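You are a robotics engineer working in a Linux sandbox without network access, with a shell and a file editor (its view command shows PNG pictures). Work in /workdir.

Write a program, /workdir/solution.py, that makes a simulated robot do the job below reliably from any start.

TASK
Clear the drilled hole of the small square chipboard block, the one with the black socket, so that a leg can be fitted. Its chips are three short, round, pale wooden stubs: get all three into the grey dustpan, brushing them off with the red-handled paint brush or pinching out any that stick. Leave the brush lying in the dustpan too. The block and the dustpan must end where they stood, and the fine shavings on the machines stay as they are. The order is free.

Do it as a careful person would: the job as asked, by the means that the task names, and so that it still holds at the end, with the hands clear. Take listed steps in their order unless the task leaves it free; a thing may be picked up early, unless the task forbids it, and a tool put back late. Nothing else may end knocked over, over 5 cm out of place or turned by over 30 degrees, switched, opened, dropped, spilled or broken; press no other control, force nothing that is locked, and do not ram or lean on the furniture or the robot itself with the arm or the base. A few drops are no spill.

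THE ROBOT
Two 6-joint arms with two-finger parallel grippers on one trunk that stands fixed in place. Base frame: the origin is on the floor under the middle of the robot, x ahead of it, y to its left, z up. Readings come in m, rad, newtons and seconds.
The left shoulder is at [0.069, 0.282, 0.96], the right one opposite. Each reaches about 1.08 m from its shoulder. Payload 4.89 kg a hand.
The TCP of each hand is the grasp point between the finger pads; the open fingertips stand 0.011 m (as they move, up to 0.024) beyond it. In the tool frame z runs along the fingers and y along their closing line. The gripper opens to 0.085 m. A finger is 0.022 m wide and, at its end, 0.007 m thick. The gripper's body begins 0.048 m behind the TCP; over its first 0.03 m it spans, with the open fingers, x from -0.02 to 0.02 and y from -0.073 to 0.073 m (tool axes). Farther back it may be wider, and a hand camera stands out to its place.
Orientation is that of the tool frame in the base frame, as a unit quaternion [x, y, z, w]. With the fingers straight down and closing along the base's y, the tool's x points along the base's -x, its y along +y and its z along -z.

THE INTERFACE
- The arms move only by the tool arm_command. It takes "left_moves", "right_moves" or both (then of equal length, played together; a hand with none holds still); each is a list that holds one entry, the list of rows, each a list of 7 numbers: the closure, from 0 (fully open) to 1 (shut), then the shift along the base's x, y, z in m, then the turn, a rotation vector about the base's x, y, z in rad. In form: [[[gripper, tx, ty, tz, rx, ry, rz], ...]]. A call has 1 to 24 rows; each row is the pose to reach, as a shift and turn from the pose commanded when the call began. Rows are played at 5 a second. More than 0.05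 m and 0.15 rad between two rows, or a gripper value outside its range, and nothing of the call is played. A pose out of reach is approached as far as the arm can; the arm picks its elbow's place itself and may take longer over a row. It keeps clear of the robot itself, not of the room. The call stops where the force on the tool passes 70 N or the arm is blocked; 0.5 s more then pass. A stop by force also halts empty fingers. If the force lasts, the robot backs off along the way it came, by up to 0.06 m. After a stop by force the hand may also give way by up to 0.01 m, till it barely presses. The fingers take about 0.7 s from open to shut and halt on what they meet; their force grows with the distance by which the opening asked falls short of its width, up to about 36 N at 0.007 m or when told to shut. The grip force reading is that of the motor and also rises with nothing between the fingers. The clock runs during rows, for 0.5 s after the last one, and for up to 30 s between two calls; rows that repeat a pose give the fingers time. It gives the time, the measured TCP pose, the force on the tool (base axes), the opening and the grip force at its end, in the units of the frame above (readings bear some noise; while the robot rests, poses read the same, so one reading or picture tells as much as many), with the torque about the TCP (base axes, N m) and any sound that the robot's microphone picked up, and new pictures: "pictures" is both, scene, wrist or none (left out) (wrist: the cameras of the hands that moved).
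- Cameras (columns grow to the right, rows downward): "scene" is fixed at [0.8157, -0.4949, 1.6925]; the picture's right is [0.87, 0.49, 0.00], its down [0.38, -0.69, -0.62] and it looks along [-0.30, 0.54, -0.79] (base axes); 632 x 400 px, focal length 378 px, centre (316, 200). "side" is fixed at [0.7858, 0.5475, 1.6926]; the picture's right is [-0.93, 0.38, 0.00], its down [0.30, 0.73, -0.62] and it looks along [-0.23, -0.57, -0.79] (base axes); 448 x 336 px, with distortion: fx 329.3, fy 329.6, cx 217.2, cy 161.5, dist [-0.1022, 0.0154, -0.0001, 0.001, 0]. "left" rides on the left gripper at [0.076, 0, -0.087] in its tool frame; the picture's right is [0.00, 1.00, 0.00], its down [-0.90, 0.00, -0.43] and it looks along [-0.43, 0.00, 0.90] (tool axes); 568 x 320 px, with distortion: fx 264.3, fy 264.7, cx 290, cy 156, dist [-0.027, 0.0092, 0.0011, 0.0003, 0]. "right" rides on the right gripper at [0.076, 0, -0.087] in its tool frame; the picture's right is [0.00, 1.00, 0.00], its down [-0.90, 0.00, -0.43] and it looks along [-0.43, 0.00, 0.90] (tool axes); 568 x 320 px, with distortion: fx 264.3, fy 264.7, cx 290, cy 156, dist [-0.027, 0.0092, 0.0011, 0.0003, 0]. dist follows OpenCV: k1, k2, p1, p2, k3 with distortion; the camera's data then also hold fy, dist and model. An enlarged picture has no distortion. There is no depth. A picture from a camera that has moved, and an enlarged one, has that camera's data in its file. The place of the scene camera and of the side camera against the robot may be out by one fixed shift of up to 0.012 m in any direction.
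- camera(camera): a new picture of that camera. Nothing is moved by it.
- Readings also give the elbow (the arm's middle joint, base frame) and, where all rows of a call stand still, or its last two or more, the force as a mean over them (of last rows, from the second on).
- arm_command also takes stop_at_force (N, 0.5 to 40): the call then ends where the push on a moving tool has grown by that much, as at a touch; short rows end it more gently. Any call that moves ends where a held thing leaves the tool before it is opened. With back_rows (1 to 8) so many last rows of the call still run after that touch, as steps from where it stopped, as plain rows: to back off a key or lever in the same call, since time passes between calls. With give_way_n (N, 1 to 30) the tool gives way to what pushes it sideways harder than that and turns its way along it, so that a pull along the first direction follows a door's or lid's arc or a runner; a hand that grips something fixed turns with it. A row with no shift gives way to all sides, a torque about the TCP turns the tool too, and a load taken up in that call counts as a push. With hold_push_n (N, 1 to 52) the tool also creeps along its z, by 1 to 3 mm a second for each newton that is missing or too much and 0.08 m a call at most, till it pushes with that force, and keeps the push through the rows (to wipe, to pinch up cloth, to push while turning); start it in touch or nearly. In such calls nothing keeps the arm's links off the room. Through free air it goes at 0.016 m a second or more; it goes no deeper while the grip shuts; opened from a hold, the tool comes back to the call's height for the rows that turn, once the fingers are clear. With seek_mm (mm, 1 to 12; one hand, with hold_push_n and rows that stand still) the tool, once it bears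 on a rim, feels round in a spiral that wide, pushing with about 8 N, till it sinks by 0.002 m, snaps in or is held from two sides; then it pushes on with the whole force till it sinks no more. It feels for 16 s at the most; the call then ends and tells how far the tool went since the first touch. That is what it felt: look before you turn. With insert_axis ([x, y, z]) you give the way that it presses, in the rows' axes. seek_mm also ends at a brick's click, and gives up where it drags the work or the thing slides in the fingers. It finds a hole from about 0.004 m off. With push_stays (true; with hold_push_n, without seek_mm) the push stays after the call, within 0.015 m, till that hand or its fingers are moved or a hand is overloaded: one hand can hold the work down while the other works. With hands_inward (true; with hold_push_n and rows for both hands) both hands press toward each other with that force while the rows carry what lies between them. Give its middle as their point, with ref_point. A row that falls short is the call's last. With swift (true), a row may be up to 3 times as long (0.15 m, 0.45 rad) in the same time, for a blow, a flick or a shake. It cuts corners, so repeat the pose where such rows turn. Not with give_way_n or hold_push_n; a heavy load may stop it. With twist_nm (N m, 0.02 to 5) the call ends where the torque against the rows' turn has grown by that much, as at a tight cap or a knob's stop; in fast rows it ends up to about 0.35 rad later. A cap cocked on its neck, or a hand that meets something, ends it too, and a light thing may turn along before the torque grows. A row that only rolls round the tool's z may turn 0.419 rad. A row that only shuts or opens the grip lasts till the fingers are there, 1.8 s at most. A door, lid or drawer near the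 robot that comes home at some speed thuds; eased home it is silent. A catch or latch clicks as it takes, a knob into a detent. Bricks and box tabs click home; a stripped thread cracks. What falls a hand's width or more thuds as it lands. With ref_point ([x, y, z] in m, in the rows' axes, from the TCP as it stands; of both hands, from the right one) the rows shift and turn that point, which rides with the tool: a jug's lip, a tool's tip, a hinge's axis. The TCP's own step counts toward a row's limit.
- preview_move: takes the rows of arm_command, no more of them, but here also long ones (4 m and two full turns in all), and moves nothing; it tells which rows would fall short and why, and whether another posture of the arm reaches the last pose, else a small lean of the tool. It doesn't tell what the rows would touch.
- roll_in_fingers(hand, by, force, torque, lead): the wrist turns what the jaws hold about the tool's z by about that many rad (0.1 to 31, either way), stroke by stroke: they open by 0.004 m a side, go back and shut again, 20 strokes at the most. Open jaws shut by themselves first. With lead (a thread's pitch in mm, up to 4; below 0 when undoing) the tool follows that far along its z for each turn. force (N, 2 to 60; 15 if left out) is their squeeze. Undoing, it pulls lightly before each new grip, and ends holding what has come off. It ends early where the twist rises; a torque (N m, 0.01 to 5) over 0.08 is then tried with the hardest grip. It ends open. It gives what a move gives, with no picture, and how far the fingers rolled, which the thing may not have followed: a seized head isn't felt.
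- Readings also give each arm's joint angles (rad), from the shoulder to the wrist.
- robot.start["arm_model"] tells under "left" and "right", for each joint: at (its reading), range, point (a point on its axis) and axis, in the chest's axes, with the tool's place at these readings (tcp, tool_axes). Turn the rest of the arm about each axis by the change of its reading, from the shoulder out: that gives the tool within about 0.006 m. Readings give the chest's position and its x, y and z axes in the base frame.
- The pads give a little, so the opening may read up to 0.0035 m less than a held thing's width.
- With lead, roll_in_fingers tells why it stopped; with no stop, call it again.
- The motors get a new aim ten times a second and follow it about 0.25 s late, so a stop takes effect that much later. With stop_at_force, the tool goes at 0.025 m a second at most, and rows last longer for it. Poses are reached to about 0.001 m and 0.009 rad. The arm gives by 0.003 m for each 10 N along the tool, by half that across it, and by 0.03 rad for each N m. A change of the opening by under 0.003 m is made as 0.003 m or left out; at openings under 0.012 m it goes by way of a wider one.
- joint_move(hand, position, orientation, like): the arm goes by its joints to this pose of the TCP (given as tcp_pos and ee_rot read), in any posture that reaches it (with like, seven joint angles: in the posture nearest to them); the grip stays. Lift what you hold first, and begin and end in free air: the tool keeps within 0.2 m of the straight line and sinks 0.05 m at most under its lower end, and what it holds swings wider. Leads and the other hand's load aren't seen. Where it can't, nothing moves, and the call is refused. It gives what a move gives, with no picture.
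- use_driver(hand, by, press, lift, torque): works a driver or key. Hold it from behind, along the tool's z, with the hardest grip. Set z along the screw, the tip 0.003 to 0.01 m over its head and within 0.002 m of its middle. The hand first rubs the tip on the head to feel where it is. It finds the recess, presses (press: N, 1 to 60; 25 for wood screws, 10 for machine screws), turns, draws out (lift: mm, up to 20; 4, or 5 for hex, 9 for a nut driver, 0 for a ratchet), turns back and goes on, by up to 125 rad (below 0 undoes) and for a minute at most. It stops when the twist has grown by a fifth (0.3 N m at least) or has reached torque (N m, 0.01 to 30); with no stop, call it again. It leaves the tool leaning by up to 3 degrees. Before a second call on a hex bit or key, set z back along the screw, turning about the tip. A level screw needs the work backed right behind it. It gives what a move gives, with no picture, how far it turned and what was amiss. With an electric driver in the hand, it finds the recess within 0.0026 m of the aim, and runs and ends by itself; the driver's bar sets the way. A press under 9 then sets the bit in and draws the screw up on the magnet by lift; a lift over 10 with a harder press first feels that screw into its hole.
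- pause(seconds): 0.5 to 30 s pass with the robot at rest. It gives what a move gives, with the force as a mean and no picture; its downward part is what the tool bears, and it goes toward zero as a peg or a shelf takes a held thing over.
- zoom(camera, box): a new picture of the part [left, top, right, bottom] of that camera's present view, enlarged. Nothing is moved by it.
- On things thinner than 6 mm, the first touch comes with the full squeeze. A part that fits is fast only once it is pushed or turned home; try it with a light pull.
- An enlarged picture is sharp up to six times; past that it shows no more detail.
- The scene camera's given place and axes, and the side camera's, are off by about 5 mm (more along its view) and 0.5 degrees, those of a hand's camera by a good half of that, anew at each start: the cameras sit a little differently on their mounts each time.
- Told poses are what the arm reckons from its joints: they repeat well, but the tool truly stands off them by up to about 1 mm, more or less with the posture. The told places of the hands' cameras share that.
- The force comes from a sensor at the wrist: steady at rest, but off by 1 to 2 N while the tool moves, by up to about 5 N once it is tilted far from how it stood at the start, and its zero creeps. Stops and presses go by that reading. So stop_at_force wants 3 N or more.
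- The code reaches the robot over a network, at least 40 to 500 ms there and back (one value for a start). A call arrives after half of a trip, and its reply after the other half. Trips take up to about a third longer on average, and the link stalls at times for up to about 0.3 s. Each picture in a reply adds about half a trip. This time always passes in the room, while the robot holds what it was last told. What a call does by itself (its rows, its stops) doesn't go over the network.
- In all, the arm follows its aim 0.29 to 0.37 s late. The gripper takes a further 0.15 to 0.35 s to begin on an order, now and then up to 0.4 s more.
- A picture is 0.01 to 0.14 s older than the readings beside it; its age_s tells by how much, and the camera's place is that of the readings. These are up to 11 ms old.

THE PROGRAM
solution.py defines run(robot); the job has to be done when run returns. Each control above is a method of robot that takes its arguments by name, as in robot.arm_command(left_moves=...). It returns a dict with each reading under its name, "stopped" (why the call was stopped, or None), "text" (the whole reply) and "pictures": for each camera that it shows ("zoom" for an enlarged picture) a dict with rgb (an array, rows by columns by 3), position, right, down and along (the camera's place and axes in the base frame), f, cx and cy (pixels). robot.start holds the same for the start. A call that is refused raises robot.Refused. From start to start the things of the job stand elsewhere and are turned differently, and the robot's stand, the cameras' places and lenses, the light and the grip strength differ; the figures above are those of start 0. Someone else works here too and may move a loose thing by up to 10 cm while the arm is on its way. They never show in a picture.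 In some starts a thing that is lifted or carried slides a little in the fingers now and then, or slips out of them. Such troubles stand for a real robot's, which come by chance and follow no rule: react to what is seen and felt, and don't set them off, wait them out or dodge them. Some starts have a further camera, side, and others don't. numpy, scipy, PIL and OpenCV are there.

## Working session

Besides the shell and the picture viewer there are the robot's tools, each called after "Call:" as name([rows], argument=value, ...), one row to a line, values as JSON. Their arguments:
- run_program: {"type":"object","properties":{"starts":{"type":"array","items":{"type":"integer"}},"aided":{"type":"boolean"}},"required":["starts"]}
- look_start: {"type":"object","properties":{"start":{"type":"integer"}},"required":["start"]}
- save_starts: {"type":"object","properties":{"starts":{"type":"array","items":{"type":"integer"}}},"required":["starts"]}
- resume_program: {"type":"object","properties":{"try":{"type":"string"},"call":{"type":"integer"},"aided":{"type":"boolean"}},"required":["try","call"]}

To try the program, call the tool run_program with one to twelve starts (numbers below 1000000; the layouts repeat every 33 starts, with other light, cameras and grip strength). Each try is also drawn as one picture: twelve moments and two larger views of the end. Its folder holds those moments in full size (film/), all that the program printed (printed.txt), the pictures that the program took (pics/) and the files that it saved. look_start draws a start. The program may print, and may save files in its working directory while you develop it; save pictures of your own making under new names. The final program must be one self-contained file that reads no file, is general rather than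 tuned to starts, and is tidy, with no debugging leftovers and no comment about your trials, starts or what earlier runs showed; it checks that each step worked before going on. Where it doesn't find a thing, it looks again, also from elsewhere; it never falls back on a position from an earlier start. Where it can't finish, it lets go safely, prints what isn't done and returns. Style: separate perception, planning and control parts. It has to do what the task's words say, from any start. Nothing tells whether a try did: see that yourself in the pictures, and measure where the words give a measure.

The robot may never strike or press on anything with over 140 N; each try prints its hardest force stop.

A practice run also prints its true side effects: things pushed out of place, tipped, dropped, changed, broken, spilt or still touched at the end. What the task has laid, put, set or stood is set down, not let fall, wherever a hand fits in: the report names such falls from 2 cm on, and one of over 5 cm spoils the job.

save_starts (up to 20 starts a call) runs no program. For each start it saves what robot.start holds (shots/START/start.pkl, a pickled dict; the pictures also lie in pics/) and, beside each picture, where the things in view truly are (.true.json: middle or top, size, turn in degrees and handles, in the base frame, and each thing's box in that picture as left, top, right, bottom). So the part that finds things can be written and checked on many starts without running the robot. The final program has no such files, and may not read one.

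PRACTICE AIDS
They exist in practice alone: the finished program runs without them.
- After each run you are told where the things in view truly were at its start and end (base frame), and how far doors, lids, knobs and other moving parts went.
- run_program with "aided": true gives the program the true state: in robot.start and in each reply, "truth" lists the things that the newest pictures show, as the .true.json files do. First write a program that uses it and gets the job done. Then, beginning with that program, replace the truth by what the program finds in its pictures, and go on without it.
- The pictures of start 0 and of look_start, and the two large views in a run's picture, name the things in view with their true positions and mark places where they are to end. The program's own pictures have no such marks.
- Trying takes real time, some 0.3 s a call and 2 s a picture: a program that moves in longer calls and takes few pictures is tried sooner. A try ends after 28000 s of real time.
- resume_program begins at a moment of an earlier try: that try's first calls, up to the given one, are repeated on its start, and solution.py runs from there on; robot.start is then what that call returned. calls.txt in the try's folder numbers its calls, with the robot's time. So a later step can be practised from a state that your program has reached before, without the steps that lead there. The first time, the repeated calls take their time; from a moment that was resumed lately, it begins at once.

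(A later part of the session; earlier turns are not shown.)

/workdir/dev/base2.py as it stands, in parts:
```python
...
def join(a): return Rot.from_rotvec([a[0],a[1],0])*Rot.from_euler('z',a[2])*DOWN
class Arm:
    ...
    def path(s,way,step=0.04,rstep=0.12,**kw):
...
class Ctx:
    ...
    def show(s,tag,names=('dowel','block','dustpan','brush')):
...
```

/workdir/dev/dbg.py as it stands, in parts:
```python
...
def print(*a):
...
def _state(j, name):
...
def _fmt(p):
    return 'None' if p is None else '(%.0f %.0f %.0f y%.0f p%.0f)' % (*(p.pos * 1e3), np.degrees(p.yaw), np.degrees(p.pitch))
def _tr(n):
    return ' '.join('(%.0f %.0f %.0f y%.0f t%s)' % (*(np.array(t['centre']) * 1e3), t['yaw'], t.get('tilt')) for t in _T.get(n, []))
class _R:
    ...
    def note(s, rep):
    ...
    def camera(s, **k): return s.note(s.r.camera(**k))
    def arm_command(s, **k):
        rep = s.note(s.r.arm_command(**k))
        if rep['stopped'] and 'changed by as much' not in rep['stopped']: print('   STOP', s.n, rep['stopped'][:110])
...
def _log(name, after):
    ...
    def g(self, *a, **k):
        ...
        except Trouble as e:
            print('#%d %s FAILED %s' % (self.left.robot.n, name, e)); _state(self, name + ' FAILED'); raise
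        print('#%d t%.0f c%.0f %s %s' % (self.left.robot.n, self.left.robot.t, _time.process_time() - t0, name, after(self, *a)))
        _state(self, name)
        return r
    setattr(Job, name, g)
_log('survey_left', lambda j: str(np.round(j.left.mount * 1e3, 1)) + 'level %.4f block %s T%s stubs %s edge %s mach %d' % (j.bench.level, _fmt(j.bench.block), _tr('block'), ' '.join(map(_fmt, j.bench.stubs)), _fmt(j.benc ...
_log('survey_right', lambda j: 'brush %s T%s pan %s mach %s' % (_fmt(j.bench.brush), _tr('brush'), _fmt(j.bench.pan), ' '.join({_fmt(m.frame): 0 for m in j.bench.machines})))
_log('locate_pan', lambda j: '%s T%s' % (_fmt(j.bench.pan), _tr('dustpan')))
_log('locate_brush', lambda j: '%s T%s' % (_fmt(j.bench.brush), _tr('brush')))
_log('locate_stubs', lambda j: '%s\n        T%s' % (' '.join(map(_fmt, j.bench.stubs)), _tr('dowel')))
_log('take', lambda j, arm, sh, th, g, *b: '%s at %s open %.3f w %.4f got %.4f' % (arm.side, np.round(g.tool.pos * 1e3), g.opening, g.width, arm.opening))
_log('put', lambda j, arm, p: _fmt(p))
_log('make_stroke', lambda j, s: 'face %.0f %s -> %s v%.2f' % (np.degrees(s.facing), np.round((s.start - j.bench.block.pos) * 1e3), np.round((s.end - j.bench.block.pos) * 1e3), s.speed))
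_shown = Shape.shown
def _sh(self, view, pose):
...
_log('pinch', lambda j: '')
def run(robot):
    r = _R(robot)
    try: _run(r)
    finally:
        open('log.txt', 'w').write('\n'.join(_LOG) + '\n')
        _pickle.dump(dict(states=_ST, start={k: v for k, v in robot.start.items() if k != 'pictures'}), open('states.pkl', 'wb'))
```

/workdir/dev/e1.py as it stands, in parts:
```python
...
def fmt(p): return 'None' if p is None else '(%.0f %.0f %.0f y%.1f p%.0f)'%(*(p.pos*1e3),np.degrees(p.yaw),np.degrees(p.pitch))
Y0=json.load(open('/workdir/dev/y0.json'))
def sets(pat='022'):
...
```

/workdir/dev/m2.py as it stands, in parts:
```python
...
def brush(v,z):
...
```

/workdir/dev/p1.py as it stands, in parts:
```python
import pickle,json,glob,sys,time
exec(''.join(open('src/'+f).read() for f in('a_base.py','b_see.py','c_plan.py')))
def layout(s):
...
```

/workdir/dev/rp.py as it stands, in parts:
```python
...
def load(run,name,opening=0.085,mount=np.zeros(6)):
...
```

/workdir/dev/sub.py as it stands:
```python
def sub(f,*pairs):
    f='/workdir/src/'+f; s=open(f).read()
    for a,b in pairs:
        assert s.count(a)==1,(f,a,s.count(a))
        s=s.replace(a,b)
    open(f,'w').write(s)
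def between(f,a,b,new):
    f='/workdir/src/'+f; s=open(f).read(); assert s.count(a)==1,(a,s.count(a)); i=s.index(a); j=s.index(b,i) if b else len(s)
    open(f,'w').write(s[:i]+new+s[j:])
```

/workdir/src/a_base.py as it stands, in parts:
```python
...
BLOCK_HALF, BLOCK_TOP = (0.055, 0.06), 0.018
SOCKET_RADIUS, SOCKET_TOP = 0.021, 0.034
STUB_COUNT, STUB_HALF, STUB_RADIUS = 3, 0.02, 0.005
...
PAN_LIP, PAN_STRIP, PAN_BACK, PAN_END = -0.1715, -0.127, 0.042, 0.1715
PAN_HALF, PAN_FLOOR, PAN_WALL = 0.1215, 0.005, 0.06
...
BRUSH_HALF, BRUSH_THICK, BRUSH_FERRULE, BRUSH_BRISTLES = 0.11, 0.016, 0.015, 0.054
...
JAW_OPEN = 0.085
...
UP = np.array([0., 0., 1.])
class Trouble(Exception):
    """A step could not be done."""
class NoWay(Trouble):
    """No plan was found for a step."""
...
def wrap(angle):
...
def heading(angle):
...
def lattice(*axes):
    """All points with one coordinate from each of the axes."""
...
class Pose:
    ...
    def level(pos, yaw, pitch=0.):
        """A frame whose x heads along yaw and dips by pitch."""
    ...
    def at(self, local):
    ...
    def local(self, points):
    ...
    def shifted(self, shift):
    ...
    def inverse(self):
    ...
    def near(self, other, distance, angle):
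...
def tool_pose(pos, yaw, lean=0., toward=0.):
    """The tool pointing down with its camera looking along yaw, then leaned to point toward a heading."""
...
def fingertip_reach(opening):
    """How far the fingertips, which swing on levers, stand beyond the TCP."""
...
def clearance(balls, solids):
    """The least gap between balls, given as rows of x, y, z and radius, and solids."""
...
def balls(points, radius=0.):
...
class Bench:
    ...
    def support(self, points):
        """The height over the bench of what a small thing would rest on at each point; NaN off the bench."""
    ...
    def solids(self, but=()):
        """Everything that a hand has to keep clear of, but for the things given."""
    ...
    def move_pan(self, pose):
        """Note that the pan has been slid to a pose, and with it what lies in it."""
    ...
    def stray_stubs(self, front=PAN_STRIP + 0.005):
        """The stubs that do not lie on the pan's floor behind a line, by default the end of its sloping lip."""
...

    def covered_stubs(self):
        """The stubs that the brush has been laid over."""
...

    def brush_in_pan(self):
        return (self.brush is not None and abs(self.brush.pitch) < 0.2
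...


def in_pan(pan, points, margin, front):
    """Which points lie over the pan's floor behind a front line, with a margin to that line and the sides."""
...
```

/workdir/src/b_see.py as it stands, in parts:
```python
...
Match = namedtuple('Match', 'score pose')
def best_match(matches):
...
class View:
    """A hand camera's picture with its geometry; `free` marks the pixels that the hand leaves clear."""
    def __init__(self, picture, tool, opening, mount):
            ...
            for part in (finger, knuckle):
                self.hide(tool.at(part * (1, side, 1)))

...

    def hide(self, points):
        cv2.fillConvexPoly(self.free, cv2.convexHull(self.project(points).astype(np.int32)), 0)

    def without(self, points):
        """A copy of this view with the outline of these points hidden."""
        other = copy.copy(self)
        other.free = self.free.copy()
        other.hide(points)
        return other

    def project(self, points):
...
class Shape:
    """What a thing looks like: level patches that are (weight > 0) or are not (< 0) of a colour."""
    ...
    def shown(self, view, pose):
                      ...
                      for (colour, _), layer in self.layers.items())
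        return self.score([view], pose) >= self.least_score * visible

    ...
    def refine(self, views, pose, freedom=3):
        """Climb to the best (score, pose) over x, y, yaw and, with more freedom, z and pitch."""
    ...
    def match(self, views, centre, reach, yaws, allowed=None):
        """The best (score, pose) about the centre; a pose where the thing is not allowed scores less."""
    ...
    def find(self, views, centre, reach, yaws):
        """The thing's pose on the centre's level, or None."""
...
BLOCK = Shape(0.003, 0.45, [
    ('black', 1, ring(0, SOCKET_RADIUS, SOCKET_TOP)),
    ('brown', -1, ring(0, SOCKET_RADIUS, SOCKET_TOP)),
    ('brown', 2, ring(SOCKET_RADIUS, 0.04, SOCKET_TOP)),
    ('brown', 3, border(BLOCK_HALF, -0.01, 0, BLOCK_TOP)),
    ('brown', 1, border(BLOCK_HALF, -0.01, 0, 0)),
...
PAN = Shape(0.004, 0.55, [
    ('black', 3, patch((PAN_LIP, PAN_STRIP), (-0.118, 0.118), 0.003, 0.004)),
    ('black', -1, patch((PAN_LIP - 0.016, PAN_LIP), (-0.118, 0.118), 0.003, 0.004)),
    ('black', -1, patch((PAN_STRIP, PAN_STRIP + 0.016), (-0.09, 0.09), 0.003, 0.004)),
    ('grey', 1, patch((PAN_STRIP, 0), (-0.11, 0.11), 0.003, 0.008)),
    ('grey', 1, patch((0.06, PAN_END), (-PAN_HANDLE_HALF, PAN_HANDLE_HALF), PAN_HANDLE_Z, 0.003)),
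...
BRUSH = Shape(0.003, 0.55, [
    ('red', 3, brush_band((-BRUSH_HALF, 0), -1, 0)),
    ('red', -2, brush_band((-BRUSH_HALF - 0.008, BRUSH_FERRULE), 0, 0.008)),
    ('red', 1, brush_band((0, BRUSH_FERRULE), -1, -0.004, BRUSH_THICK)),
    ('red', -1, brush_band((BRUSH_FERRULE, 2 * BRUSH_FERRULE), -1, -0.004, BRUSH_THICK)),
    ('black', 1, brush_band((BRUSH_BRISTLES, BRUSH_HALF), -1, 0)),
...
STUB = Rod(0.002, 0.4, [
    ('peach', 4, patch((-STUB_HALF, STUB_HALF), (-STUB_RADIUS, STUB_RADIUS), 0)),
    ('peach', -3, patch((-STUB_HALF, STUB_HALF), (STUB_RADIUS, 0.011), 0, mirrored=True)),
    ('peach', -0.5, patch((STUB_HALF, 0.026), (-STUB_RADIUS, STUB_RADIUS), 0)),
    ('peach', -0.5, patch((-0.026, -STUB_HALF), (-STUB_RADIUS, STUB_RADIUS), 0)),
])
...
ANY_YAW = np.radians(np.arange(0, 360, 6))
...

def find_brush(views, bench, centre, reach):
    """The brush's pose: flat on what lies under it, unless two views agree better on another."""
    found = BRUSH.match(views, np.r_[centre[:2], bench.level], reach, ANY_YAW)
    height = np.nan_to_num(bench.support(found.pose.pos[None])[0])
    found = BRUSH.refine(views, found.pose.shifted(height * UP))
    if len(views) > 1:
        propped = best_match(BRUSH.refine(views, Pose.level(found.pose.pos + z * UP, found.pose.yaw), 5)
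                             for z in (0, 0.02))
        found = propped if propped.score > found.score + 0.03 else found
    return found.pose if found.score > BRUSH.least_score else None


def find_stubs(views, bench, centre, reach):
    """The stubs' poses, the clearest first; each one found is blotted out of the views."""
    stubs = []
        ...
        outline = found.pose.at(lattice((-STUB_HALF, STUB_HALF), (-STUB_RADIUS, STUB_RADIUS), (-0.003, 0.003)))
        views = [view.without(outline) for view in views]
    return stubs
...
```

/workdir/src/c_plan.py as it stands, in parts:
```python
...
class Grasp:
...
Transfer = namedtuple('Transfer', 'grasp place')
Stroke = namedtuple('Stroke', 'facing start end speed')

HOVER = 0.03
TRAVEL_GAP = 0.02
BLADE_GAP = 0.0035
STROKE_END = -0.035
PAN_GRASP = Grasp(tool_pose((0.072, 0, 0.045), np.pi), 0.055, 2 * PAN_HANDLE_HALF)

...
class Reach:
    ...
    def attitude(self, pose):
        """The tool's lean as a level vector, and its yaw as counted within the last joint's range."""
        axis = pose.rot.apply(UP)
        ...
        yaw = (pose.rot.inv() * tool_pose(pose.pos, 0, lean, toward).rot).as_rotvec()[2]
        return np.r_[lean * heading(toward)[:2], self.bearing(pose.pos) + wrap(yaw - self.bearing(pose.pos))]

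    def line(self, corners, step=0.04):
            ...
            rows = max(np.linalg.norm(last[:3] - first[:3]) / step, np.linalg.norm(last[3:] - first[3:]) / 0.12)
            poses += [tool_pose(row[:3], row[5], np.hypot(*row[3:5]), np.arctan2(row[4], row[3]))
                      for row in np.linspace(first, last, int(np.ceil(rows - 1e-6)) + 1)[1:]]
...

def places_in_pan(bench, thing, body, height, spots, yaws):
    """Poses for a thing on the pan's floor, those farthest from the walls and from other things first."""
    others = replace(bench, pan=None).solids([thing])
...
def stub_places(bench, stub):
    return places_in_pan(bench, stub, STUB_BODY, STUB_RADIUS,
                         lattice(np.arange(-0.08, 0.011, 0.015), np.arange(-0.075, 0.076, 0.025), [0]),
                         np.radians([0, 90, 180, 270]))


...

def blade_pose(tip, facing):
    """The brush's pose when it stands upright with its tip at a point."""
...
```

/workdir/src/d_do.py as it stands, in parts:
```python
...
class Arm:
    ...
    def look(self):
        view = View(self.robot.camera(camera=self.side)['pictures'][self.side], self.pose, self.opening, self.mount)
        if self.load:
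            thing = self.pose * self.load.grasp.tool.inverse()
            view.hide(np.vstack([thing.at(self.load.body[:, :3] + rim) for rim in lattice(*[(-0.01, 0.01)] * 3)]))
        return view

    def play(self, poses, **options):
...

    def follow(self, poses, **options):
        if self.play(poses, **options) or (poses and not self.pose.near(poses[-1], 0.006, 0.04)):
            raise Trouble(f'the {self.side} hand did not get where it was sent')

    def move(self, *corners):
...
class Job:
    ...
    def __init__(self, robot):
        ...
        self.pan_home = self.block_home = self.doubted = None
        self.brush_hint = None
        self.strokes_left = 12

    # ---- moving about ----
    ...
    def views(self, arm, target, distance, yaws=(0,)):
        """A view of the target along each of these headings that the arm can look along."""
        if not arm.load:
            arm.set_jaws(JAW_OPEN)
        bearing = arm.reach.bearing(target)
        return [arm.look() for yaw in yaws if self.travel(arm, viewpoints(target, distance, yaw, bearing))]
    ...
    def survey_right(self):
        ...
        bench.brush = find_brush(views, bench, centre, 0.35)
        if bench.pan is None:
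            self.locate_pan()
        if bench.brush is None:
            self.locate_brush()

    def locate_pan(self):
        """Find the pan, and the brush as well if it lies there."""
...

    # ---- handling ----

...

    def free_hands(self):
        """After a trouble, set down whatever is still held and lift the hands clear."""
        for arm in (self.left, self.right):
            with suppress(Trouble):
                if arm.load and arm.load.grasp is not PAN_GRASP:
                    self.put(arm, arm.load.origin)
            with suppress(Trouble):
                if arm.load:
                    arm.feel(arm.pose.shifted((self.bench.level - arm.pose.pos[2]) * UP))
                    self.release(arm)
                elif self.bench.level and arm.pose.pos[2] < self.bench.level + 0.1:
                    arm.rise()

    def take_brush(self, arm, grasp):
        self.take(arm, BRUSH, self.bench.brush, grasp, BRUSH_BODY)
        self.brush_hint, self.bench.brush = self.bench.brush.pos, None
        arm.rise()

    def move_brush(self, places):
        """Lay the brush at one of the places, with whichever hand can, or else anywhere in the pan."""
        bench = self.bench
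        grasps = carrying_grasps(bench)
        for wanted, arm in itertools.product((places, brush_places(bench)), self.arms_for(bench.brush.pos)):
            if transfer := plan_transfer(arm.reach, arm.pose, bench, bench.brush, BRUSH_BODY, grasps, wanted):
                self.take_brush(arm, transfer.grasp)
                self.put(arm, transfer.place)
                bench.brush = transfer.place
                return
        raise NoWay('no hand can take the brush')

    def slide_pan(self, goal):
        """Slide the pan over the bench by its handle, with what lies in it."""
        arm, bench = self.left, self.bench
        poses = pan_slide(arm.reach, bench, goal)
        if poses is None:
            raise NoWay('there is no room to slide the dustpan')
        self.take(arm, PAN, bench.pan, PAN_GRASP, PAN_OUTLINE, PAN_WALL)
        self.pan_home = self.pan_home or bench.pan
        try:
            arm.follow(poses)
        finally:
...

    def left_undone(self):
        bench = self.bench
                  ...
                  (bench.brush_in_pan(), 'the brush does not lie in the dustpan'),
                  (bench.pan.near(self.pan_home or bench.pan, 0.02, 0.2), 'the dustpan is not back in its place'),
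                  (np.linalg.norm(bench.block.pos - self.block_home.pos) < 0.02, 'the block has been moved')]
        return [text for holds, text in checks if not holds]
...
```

View /tmp/m.png

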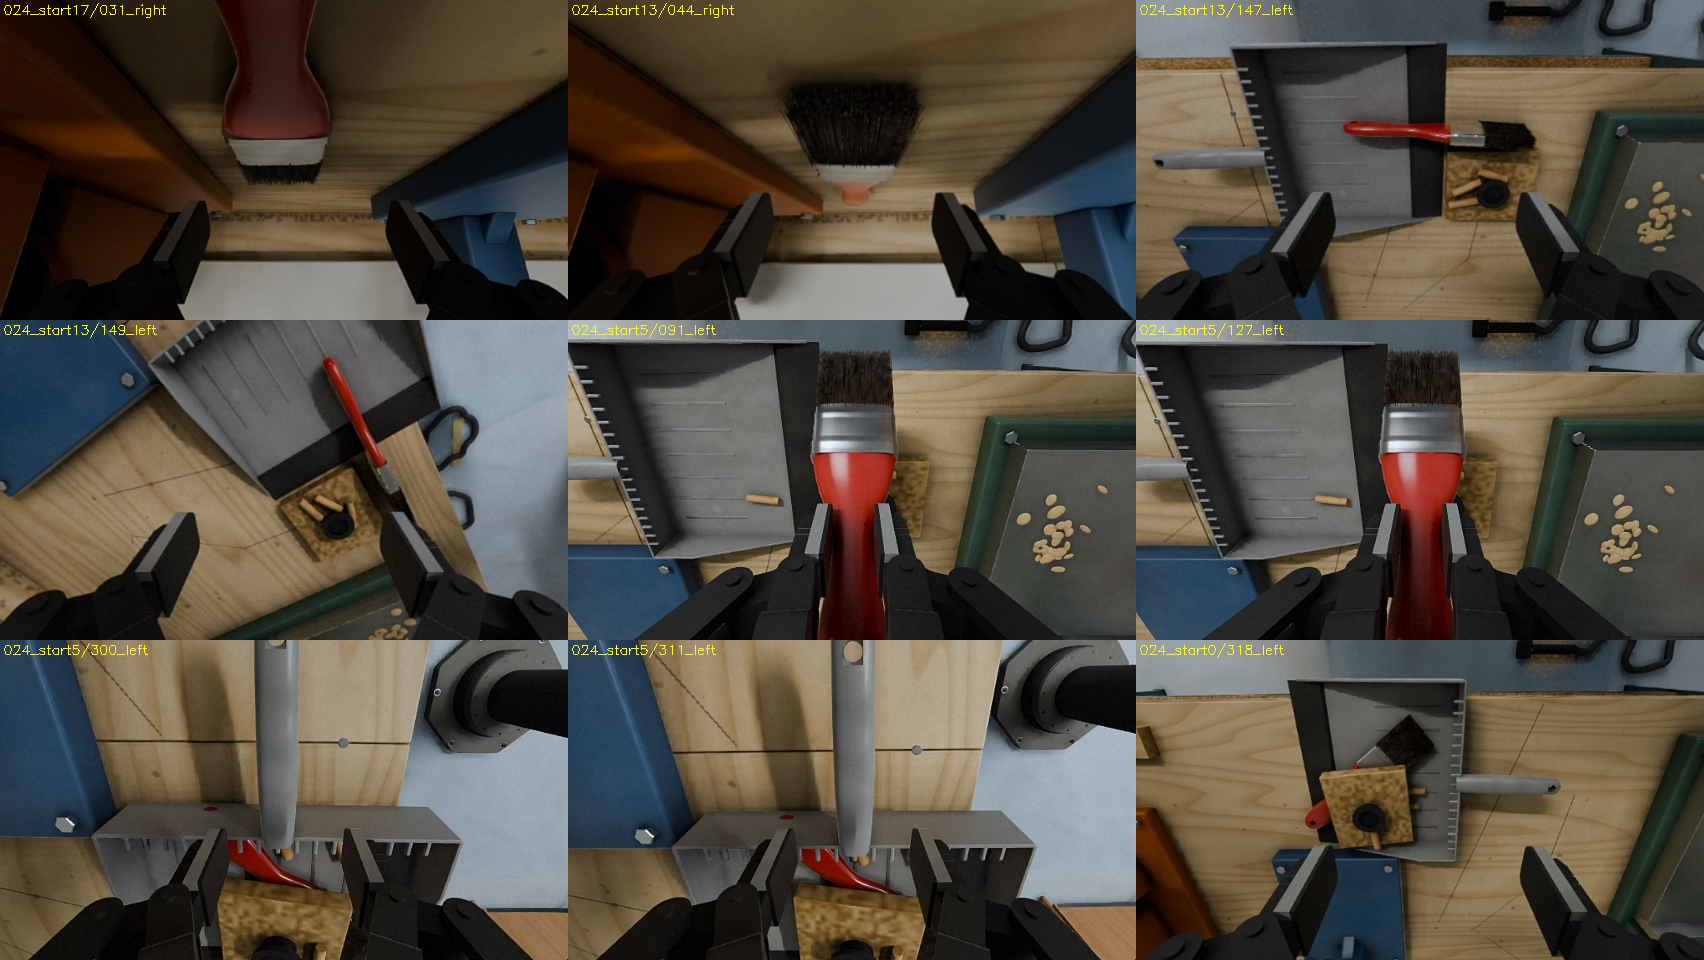

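```bash
cd /workdir; cp -r src /tmp/src_v1; python3 - <<'E'
import sys; sys.path.insert(0,'/workdir/dev')
from sub import *
# ---------- perception
sub('b_see.py',
('''    def without(self, points):
        """A copy of this view with the outline of these points hidden."""
        other = copy.copy(self)
        other.free = self.free.copy()
        other.hide(points)
        return other
''','''    def without(self, colour, points):
        """A copy of this view with a colour blotted out within the outline of these points."""
        other = copy.copy(self)
        other.maps = {**self.maps, colour: self.maps[colour].copy()}
        self.fill(other.maps[colour], points, -1)
        return other
'''),
('''    def hide(self, points):
        cv2.fillConvexPoly(self.free, cv2.convexHull(self.project(points).astype(np.int32)), 0)
''','''    def fill(self, image, points, value):
        cv2.fillConvexPoly(image, cv2.convexHull(np.rint(self.project(points)).astype(np.int32)), value)
'''),
("self.hide(tool.at(part * (1, side, 1)))","self.fill(self.free, tool.at(part * (1, side, 1)), 0)"),
("view.without(outline)","view.without('peach', outline)"),
("return self.score([view], pose) >= self.least_score * visible","return self.score([view], pose) >= 0.35 * visible"),
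)
between('b_see.py',"def find_brush","def find_stubs",'''def find_brush(views, bench, centre, reach):
    """The brush's pose: flat on what lies under it, unless the views agree that it is propped up."""
    found = best_match(BRUSH.match(views, np.r_[centre[:2], bench.level + z], reach, ANY_YAW) for z in (0, 0.025))
    place = np.r_[found.pose.pos[:2], bench.level]
    place[2] += PAN_FLOOR * (bench.support(place[None])[0] == PAN_FLOOR)
    found = BRUSH.refine(views, Pose.level(place, found.pose.yaw))
    if len(views) > 1:
        score, pose = best_match(BRUSH.refine(views, found.pose.shifted(z * UP), 5) for z in (0, 0.025))
        if score > found.score + 0.03 and (pose.pos[2] > place[2] + 0.01 or abs(pose.pitch) > 0.14):
            found = Match(score, pose)
    return found.pose if found.score > BRUSH.least_score else None


''')
# ---------- planning
sub('c_plan.py',
("Stroke = namedtuple('Stroke', 'facing start end speed')","Stroke = namedtuple('Stroke', 'probe start end speed')"),
("BLADE_GAP = 0.0035\nSTROKE_END = -0.035\n","BLADE_GAP, BLADE_PITCH, STROKE_END = 0.0035, np.radians(70), -0.035\nFLICK_SPEED, PUSH_SPEED = 0.72, 0.12\n"),
('''        """The tool's lean as a level vector, and its yaw as counted within the last joint's range."""''',
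 '''        """The tool's lean ahead and aside, and its yaw as counted within the last joint's range."""'''),
("return np.r_[lean * heading(toward)[:2], self","return np.r_[lean * heading(toward - yaw)[:2], self"),
("np.arctan2(row[4], row[3]))","np.arctan2(row[4], row[3]) + row[5])"),
)
between('c_plan.py',"def blade_pose",None,'''def block_grasps(bench):
    """Grasps on the block's socket, by which the block can be slid."""
    return [Grasp(tool_pose((0, 0, BLOCK_TOP + 0.005 + fingertip_reach(2 * SOCKET_RADIUS)), yaw - bench.block.yaw),
                  0.065, 2 * SOCKET_RADIUS) for yaw in (0, -0.8, 0.8)]


def blade_pose(tip, pan):
    """The brush's pose with its tip at a point, leaning back over the pan so that it would fall into it."""
    leaning = Pose.level(tip, pan.yaw + np.pi, BLADE_PITCH)
    return Pose(leaning.at((-BRUSH_HALF, 0, -0.002)), leaning.rot)


def blade_room(tips, pan, solids):
    """The room round the blade's lower edge, lifted a little, with its middle at each of these points."""
    edge = pan.rot.apply(lattice([0], np.linspace(-0.0215, 0.0215, 9), [0.004 + BLADE_GAP]))
    return clearance(balls((np.reshape(tips, (-1, 1, 3)) + edge).reshape(-1, 3), 0.004), solids)


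def flick_for(stub, bench):
    """A quick stroke that sends a stub from the block into the pan; None if the brush cannot get behind it."""
    pan, height = bench.pan, bench.support(stub.pos[None])[0]
    (x, y, _), behind = pan.local(stub.pos), pan.local(bench.block.pos)[0] - 0.044
    if not height > PAN_FLOOR or abs(stub.pitch) > 0.15 or x < behind + 0.03:
        return None
    fixed = replace(bench, stubs=[], brush=None).solids()
    for lane in sorted(y + np.arange(-0.018, 0.019, 0.002), key=lambda lane: abs(lane - y)):
        probe, start, end = pan.at([(behind, lane, BLOCK_TOP), (x - 0.07, lane, height + BLADE_GAP),
                                    (STROKE_END, lane, height + BLADE_GAP)])
        if (bench.support(probe[None])[0] >= BLOCK_TOP - 0.001 or abs(lane - pan.local(bench.block.pos)[1]) < 0.07) and min(
                blade_room(np.linspace(start, end, 40), pan, fixed),
                blade_room(probe + BLADE_GAP * UP, pan, bench.solids([bench.brush]))) > 1.9 * BLADE_GAP:
            return Stroke(probe, start, end, FLICK_SPEED)
    return None


def push_along(point, pan):
    """A slow stroke over the pan's floor, from the lip to the back, in the lane of a point."""
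    lane, start = np.clip(pan.local(point)[1], -0.078, 0.078), PAN_LIP + 0.02
    return Stroke(*pan.at([(start, lane, 0.002), (start, lane, PAN_FLOOR + 0.003), (STROKE_END, lane, PAN_FLOOR + 0.003)]),
                  PUSH_SPEED)


def plan_sweep(bench):
    """The flicks and then the pushes that bring the stubs to the back of the pan, and the stubs that they move."""
    flicks, pushes, moved = [], [], []
    for stub in sorted(bench.stray_stubs(STROKE_END - 0.027), key=lambda stub: -stub.pos[2]):
        flick = flick_for(stub, bench)
        if flick or in_pan(bench.pan, stub.pos[None], 0.022, PAN_LIP + 0.022)[0]:
            flicks += [flick] if flick else []
            pushes.append(push_along(flick.end if flick else stub.pos, bench.pan))
            moved.append(stub)
    return flicks + pushes, moved
''')
sub('c_plan.py',('''        if (bench.support(probe[None])[0] >= BLOCK_TOP - 0.001 or abs(lane - pan.local(bench.block.pos)[1]) < 0.07) and min(
                blade_room(np.linspace(start, end, 40), pan, fixed),
                blade_room(probe + BLADE_GAP * UP, pan, bench.solids([bench.brush]))) > 1.9 * BLADE_GAP:
''','''        room = min(blade_room(np.linspace(start, end, 40), pan, fixed),
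                   blade_room(probe + BLADE_GAP * UP, pan, bench.solids([bench.brush])))
        if room > 1.9 * BLADE_GAP and abs(lane - middle) < 0.07:
'''),
('''    (x, y, _), behind = pan.local(stub.pos), pan.local(bench.block.pos)[0] - 0.044
''','''    (x, y, _), (behind, middle, _) = pan.local([stub.pos, bench.block.pos - 0.044 * pan.axis])
'''),
('''def places_in_pan(bench, thing, body, height, spots, yaws):
''','''def draw_out(stub, bench):
    """The level shift that frees a gripped stub from under the socket's flange before it is lifted."""
    away = (stub.pos - bench.block.pos) * (1, 1, 0)
    beside_socket = SOCKET_RADIUS < np.linalg.norm(away) < SOCKET_RADIUS + STUB_HALF + 0.008
    return away * (0.012 / np.linalg.norm(away) if beside_socket else 0)


def places_in_pan(bench, thing, body, height, spots, yaws):
'''),
('''    return places_in_pan(bench, stub, STUB_BODY, STUB_RADIUS,
                         lattice(np.arange(-0.08, 0.011, 0.015), np.arange(-0.075, 0.076, 0.025), [0]),
                         np.radians([0, 90, 180, 270]))
''','''    places = places_in_pan(bench, stub, STUB_BODY, STUB_RADIUS,
                           lattice(np.arange(-0.08, 0.011, 0.015), np.arange(-0.075, 0.076, 0.025), [0]),
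                           np.radians(np.arange(0, 360, 45)))
    others = bench.solids([stub])
    return [place for place in places if clearance(carried(place, STUB_BODY), others) > 0.004]
'''))
# ---------- control
sub('d_do.py',
('''        view = View(self.robot.camera(camera=self.side)['pictures'][self.side], self.pose, self.opening, self.mount)
        if self.load:
            thing = self.pose * self.load.grasp.tool.inverse()
            view.hide(np.vstack([thing.at(self.load.body[:, :3] + rim) for rim in lattice(*[(-0.01, 0.01)] * 3)]))
        return view
''','''        return View(self.robot.camera(camera=self.side)['pictures'][self.side], self.pose, self.opening, self.mount)
'''),
('''    def follow(self, poses, **options):
        if self.play(poses, **options) or (poses and not self.pose.near(poses[-1], 0.006, 0.04)):
            raise Trouble(f'the {self.side} hand did not get where it was sent')
''','''    def follow(self, poses):
        stopped = self.play(poses)
        if poses and not stopped and not self.pose.near(poses[-1], 0.004, 0.03):
            stopped = self.play(self.reach.line([self.pose, poses[-1]])[:2])
        if stopped or (poses and not self.pose.near(poses[-1], 0.006, 0.04)):
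            raise Trouble(f'the {self.side} hand did not get where it was sent')
'''),
('''        self.brush_hint = None
        self.strokes_left = 12
''','''        self.brush_hint, self.brush_laid = None, False
        self.sweeps_left = 2
'''),
('''        if not arm.load:
            arm.set_jaws(JAW_OPEN)
''','''        arm.set_jaws(JAW_OPEN)
'''),
('''        if bench.pan is None:
            self.locate_pan()
        if bench.brush is None:
            self.locate_brush()
''','''        bench.pan = bench.pan or self.seek_pan()
        bench.brush = bench.brush or self.seek_brush()
'''),
)
between('d_do.py',"    def locate_pan(self):","    # ---- handling",'''    def seek_pan(self):
        for target, views in self.search((self.bench.pan or self.bench.block).pos, 0.38, [0]):
            if pan := PAN.find(views, target, 0.3, ANY_YAW):
                return pan
        raise NoWay('the dustpan was not found')

    def seek_brush(self):
        for target, views in self.search(self.brush_hint, 0.34, (1.2, -0.8, 0)):
            if brush := find_brush(views, self.bench, target, 0.25):
                return brush
        raise NoWay('the brush was not found')

    def inspect(self):
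        """Look over the pan and the block; then look farther for whatever that does not show."""
        bench, arm, known = self.bench, self.left, self.bench.stubs
        floor, block = bench.pan.at((-0.08, 0, 0)), bench.block.pos - 0.03 * bench.edge.rot.apply([0, 1, 0])
        views = self.views(arm, floor, 0.3, (1.2, 0, -1.2)) + self.views(arm, block, 0.24)
        if not views:
            raise NoWay('the left hand cannot look at the work')
        bench.block = find_block(views, bench)
        bench.pan = PAN.find(views, bench.pan.pos, 0.12, ANY_YAW) or self.seek_pan()
        self.brush_hint = bench.brush.pos if bench.brush else self.brush_hint
        bench.brush = find_brush(views, bench, floor, 0.13)
        for targets in ([], [block], bench.edge.at(lattice((0.08, 0.26), bench.edge.local(block)[1] + np.array([-0.35, 0]), [0]))):
            views += [view for target in targets for view in self.views(arm, target, 0.28, (-1.2, 1.2))]
            seen = find_stubs(views, bench, (floor + block) / 2, 0.35)
            bench.stubs = (seen + bench.covered(known, seen))[:STUB_COUNT]
            if len(bench.stubs) == STUB_COUNT or not self.brush_laid:
                break
        bench.brush = bench.brush or self.seek_brush()

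''')
between('a_base.py',"    def covered_stubs(self):","    def brush_in_pan",'''    def covered(self, known, seen):
        """Those of the stubs known before that are not seen now because the brush lies over them."""
        return [stub for stub in known if not any(stub.near(other, 0.03, 4) for other in seen)
                and self.brush and (np.abs(self.brush.local(stub.pos)[:2]) < (BRUSH_HALF + 0.01, 0.035)).all()]

''')
between('d_do.py',"    def free_hands(self):","    def left_undone",'''    def free_hands(self):
        """After a trouble, set down whatever is still held and lift the hands clear."""
        for arm in (self.left, self.right):
            with suppress(Trouble):
                if arm.load and arm.load.origin:
                    self.put(arm, arm.load.origin)
            with suppress(Trouble):
                if arm.load:
                    arm.feel(arm.pose.shifted((self.bench.level - arm.pose.pos[2]) * UP))
                    self.release(arm)
                elif arm.pose.pos[2] < self.bench.level + 0.1:
                    arm.rise()

    def slide(self, shape, thing, grasp, body, poses):
        """Grip a thing with the left hand, slide it over the bench through the tool's poses and let go."""
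        arm = self.left
        self.take(arm, shape, thing, grasp, body, PAN_WALL)
        arm.load = arm.load._replace(origin=None)
        arm.follow(poses)
        self.release(arm, PAN_WALL)

    def take_brush(self, arm, grasp):
        self.take(arm, BRUSH, self.bench.brush, grasp, BRUSH_BODY)
        self.brush_hint, self.bench.brush, self.brush_laid = self.bench.brush.pos, None, False
        arm.rise()

    def put_brush(self, arm, place):
        self.brush_hint = place.pos
        self.put(arm, place)
        self.bench.brush, self.brush_laid = place, True

    # ---- the steps ----

    def move_brush(self, places):
        """Lay the brush at one of the places, with whichever hand can, or else anywhere in the pan."""
        bench = self.bench
        if bench.brush is None:
            raise NoWay('the brush is not in sight')
        grasps = carrying_grasps(bench)
        for wanted, arm in itertools.product((places, brush_places(bench)), self.arms_for(bench.brush.pos)):
            if transfer := plan_transfer(arm.reach, arm.pose, bench, bench.brush, BRUSH_BODY, grasps, wanted):
                self.take_brush(arm, transfer.grasp)
                return self.put_brush(arm, transfer.place)
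        raise NoWay('no hand can take the brush')

    def slide_pan(self, goal):
        """Slide the pan over the bench by its handle, with what lies in it."""
        poses = pan_slide(self.left.reach, self.bench, goal)
        if poses is None:
            raise NoWay('there is no room to slide the dustpan')
        self.slide(PAN, self.bench.pan, PAN_GRASP, PAN_OUTLINE, poses)
        self.bench.move_pan(goal)

    def slide_block_home(self):
        reach, bench = self.left.reach, self.bench
        home = Pose.level(self.block_home.pos, bench.block.yaw + wrap(4 * (self.block_home.yaw - bench.block.yaw)) / 4)
        for grasp in block_grasps(bench):
            poses = reach.line([grasp.on(bench.block), grasp.on(home)], 0.01)
            if fits(reach, bench, bench.block, grasp.on(bench.block), grasp.opening) and reach.follows(poses, bench):
                self.slide(BLOCK, bench.block, grasp, STUB_BODY, poses)
                bench.block = home
                return
        raise NoWay('the block cannot be slid back')

    def make_stroke(self, stroke):
        """Feel for the surface with the brush's tip, to learn how it sits in the fingers, and sweep at once."""
        arm, bench = self.left, self.bench

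        def tool(tip):
            return blade_pose(tip, bench.pan) * arm.load.grasp.tool

        def above(tip):
            return tool(np.r_[tip[:2], bench.level + SOCKET_TOP + 0.025])

        self.hover(arm, above(stroke.probe), 0)
        touched = arm.feel(tool(stroke.probe - 0.006 * UP), 3)
        slip = (arm.pose.pos[2] - tool(stroke.probe).pos[2]) * UP
        if not touched or slip[2] > 0.02:
            raise Trouble('the brush has shifted in the fingers')
        start, end = tool(stroke.start + slip), tool(stroke.end + slip)
        arm.play([start, start, *arm.reach.line([start, end], stroke.speed / 5)], swift=True)
        arm.move(above(stroke.end))

    def sweep(self):
        """Take the brush, sweep the stubs to the back of the pan and lay the brush down before them."""
        arm, bench = self.left, self.bench
        grasp = next((grasp for grasp in SWEEPING_GRASPS if bench.brush and abs(bench.brush.pitch) < 0.1
                      and fits(arm.reach, bench, bench.brush, grasp.on(bench.brush), grasp.opening)), None)
        if grasp is None:
            return self.move_brush(handover_places(bench))
        strokes, moved = plan_sweep(bench)
        self.take_brush(arm, grasp)
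        for stroke in strokes:
            self.make_stroke(stroke)
        self.sweeps_left -= 1
        swept = [Pose.level(stroke.end + 0.02 * bench.pan.axis, bench.pan.yaw) for stroke in strokes[-len(moved):]]
        bench.stubs = [stub for stub in bench.stubs if stub not in moved] + swept
        self.put_brush(arm, next(fitting_places(arm.reach, bench, None, grasp, brush_places(bench)), arm.load.origin))

    def pinch(self):
        """Pinch up a stray stub and lay it on a free part of the pan's floor."""
        bench = self.bench
        for stub in sorted(bench.stray_stubs(), key=lambda stub: -stub.pos[2]):
            for arm in self.arms_for(stub.pos + (0, 0.1, 0)):
                views = self.views(arm, stub.pos, 0.19, (-0.9, 0.3))
                seen = find_stubs(views, bench, stub.pos, 0.06) if views else []
                close = min(seen, key=lambda other: np.linalg.norm(other.pos - stub.pos), default=stub)
                bench.stubs = [close if other is stub else other for other in bench.stubs]
                stub = close
                grasps, places = stub_grasps(stub, bench, arm.reach.bearing(stub.pos)), stub_places(bench, stub)
                if transfer := plan_transfer(arm.reach, arm.pose, bench, stub, STUB_BODY, grasps, places):
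                    self.take(arm, STUB, stub, transfer.grasp, STUB_BODY)
                    bench.stubs.remove(stub)
                    drawn = arm.pose.shifted(draw_out(stub, bench))
                    arm.follow(arm.reach.line([arm.pose, drawn], 0.004) + arm.reach.line([drawn, drawn.shifted(HOVER * UP)]))
                    return self.put(arm, transfer.place)
        raise NoWay('no stray stub can be pinched')

    # ---- the course of the job ----

    def until(self, done, step, tries=8):
        """Do a step and inspect the outcome, over again until it is done; tells whether it is."""
        dead_ends = 0
        for _ in range(tries):
            if done() or dead_ends > 1:
                break
            for action in (step, self.inspect):
                try:
                    action()
                except Trouble as trouble:
                    print(f'Setback: {trouble}.')
                    dead_ends += isinstance(trouble, NoWay)
                    self.free_hands()
        return done()

    def bring_pan(self, goal):
        return self.until(lambda: self.bench.pan.near(goal, 0.007, 0.05), lambda: self.slide_pan(goal), 4)

    def brush_stubs_off(self):
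        """Hand the brush over in the pan, bring the pan's lip to the block and sweep."""
        bench = self.bench
        self.until(lambda: bench.brush and any(bench.brush.near(place, 0.025, 0.2) for place in handover_places(bench)),
                   lambda: self.move_brush(handover_places(bench)))
        if bench.brush_in_pan() and (dock := docked_pan(bench)) and self.bring_pan(dock):
            self.until(lambda: not (self.sweeps_left and set(plan_sweep(bench)[1]) & set(bench.stray_stubs())), self.sweep)

    def gather(self):
        """Get the brush, and every stub that the brush has left, into the pan."""
        bench = self.bench
        self.until(lambda: self.brush_laid and bench.brush_in_pan(), lambda: self.move_brush(brush_places(bench)))
        self.until(lambda: not bench.stray_stubs(), self.pinch, 10)

    def restore(self):
        """Bring the block and the pan back to where they stood."""
        self.until(self.block_is_home, self.slide_block_home, 3)
        self.bring_pan(self.pan_home)

    def block_is_home(self):
        return (np.linalg.norm(self.bench.block.pos - self.block_home.pos) < 0.012
                and abs(wrap(4 * (self.bench.block.yaw - self.block_home.yaw))) < 4 * 0.15)

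''')
sub('d_do.py',
('''        if bench.pan is None:
            return ['nothing was cleared']
''',''),
("(bench.pan.near(self.pan_home or bench.pan, 0.02, 0.2), 'the","(bench.pan.near(self.pan_home, 0.02, 0.2), 'the"),
("(np.linalg.norm(bench.block.pos - self.block_home.pos) < 0.02, 'the block has been moved')","(self.block_is_home(), 'the block is not in its place')"),
('''        bench.pan = bench.pan or self.seek_pan()
''','''        bench.pan = self.pan_home = bench.pan or self.seek_pan()
'''))
between('d_do.py',"def run(robot):",None,'''def run(robot):
    job = Job(robot)
    try:
        job.survey_left()
        job.survey_right()
    except Trouble as trouble:
        undone = [f'nothing was cleared, since {trouble}']
    else:
        for stage in (job.brush_stubs_off, job.gather, job.restore, job.gather):
            stage()
        undone = job.left_undone()
    for arm in (job.left, job.right):
        with suppress(Trouble):
            job.park(arm)
    print('Not done: ' + '; '.join(undone) + '.' if undone else 'The stubs and the brush lie in the dustpan.')
''')
s=open('dev/dbg.py').read()
a=s.index("_log('locate_pan'"); b=s.index("_log('take'")
s=s[:a]+'''_log('inspect', lambda j: 'pan %s T%s brush %s T%s block %s T%s\\n      %s T%s' % (_fmt(j.bench.pan), _tr('dustpan'), _fmt(j.bench.brush), _tr('brush'), _fmt(j.bench.block), _tr('block'), ''.join(map(_fmt, j.bench.stubs)), _tr('dowel')))
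'''+s[b:]
s=s.replace("lambda j, s: 'face %.0f %s -> %s v%.2f' % (np.degrees(s.facing), np.round","lambda j, s: 'slip %.1f %s -> %s v%.2f' % (_SL[0] * 1e3, np.round")
s=s.replace("_shown = Shape.shown","""_SL = [0]
_feel = Arm.feel
def _fl(self, goal, force=4):
    r = _feel(self, goal, force); _SL[0] = self.pose.pos[2] - goal.pos[2] - 0.006; return r
Arm.feel = _fl
_shown = Shape.shown""")
s=s.replace("rep = s.note(s.r.arm_command(**k))","rep = s.last = s.note(s.r.arm_command(**k))")
s=s.replace("_state(self, name + ' FAILED'); raise","""_state(self, name + ' FAILED')
            if 'sent' in str(e): print('   ', self.left.robot.last['text'][:400].replace('\\n', ' '))
            if 'jaws' in str(e) or 'way of' in str(e) or 'shifted' in str(e): print('    widths', _W[-3:], 'short by %.1f' % (_SL[0] * 1e3 + 6))
            raise""")
s=s.replace("_SL = [0]","""_SL = [0]; _W = []
_sj = Arm.set_jaws
def _sjw(self, o): _sj(self, o); _W.append(round(self.opening, 4))
Arm.set_jaws = _sjw""")
s=s.replace("def _tr(n):\n    return ' '.join(","def _tr(n):\n    return ''.join(").replace("'(%.0f %.0f %.0f y%.0f p%.0f)' % (*(p.pos * 1e3), np.degrees(p.yaw), np.degrees(p.pitch))","('(%.0f %.0f %.0f y%.0f p%.0f)' % (*(p.pos * 1e3), np.degrees(p.yaw), np.degrees(p.pitch))).replace(' p-0)', ')').replace(' p0)', ')')")
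open('dev/dbg.py','w').write(s)
E
dev/build.sh dbg; cat dev/p1.py
```

```text
import pickle,json,glob,sys,time
exec(''.join(open('src/'+f).read() for f in('a_base.py','b_see.py','c_plan.py')))
def layout(s):
    th={}
    for k in (s,s+33):
      for f in glob.glob(f'shots/{k}/pics/*.true.json'):
        for t in json.load(open(f))['things']:
            if 'centre' in t: th[t['name'].split()[-1]]=t
    if 'block' in th: B=np.array(th['block']['centre'])
    else: B=np.array(th['dustpan']['centre'])+[0.05,0.272,0]
    B[2]=0.9; y0=min([0,-0.05,-0.1,-0.15,0.05],key=lambda y:abs(y-(B[1]-0.375)))
    if 'ram' in th: y0=th['ram']['centre'][1]
    y0=json.load(open('dev/y0.json'))[str(s)]
    b=Bench(0.9,Pose.level(B+[-0.15,0,0],0),Pose.level(B,0),Pose.level(B+[-0.05,-0.272,0],np.pi/2),Pose.level([*th['brush']['centre'][:2],0.9],np.radians(th['brush']['yaw'])))
    b.stubs=[Pose.level(B+d,np.pi/2) for d in([0,0,0.039],[0,-0.04,0.023],[-0.04,0,0.023])]
    for c,boxes in(((B[0]+0.08,y0),PRESS_BOXES),((B[0]+0.005,y0-0.42),SANDER_BOXES),((B[0]-0.105,y0+0.492),BORER_BOXES)):
        b.machines+=[Solid(Pose.level([*c,0.9],0),*x) for x in boxes]
    st=pickle.load(open(f'shots/{s}/start.pkl','rb'))
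    return b,Reach(st,'left'),Reach(st,'right'),y0
if __name__=='__main__':
  for s in range(33):
    b,L,R,y0=layout(s); t0=time.time()
    txt=''
    for k in range(2):
        for places in (handover_places(b),brush_places(b)):
            t=plan_transfer(R,tool_pose([b.block.pos[0]-0.06,-0.27,1.22],0),b,b.brush,BRUSH_BODY,carrying_grasps(b),places)
            if t: break
        if not t: txt+='none'; break
        g,pl=t; b0=b.brush
        body=np.vstack([hand_body(g.width),carried(g.tool.inverse(),BRUSH_BODY)])
        r=R.route((g.on(b0)).shifted(HOVER*UP),(pl*g.tool).shifted(HOVER*UP),body,b,[b0])
        r0=R.route(tool_pose([b.block.pos[0]-0.06,-0.27,1.22],0),(g.on(b0)).shifted(HOVER*UP),hand_body(g.opening),b)
        txt+='room %.0f att %s op %.0f %s yaw %.0f route %s in %s; '%(1e3*finger_room(b,b0,g.on(b0),g.opening),np.degrees(R.attitude(g.on(b0))).round(),g.opening*1e3+g.aside*1e6,np.round(g.tool.pos*1e3),np.degrees(pl.yaw),r and (len(r),float(round(max(p.pos[2] for p in r),3))),r0 and len(r0)); b.brush=pl
        if len(places)==3: break
    t1=time.time()
    d=docked_pan(b); sl=d and pan_slide(L,b,d); t2=time.time()
    home=b.pan; b.move_pan(d); g2=fits(L,b,b.brush,b.brush*SWEEPING_GRASPS[0].tool,0.05)
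    ss=[next(strokes_for(x,b),None) for x in b.stubs]; back=pan_slide(L,b,home)
    print(s,y0,txt,bool(sl and back and g2 and all(ss)),'%.1f %.1f %.1f'%(t1-t0,t2-t1,time.time()-t2))
```

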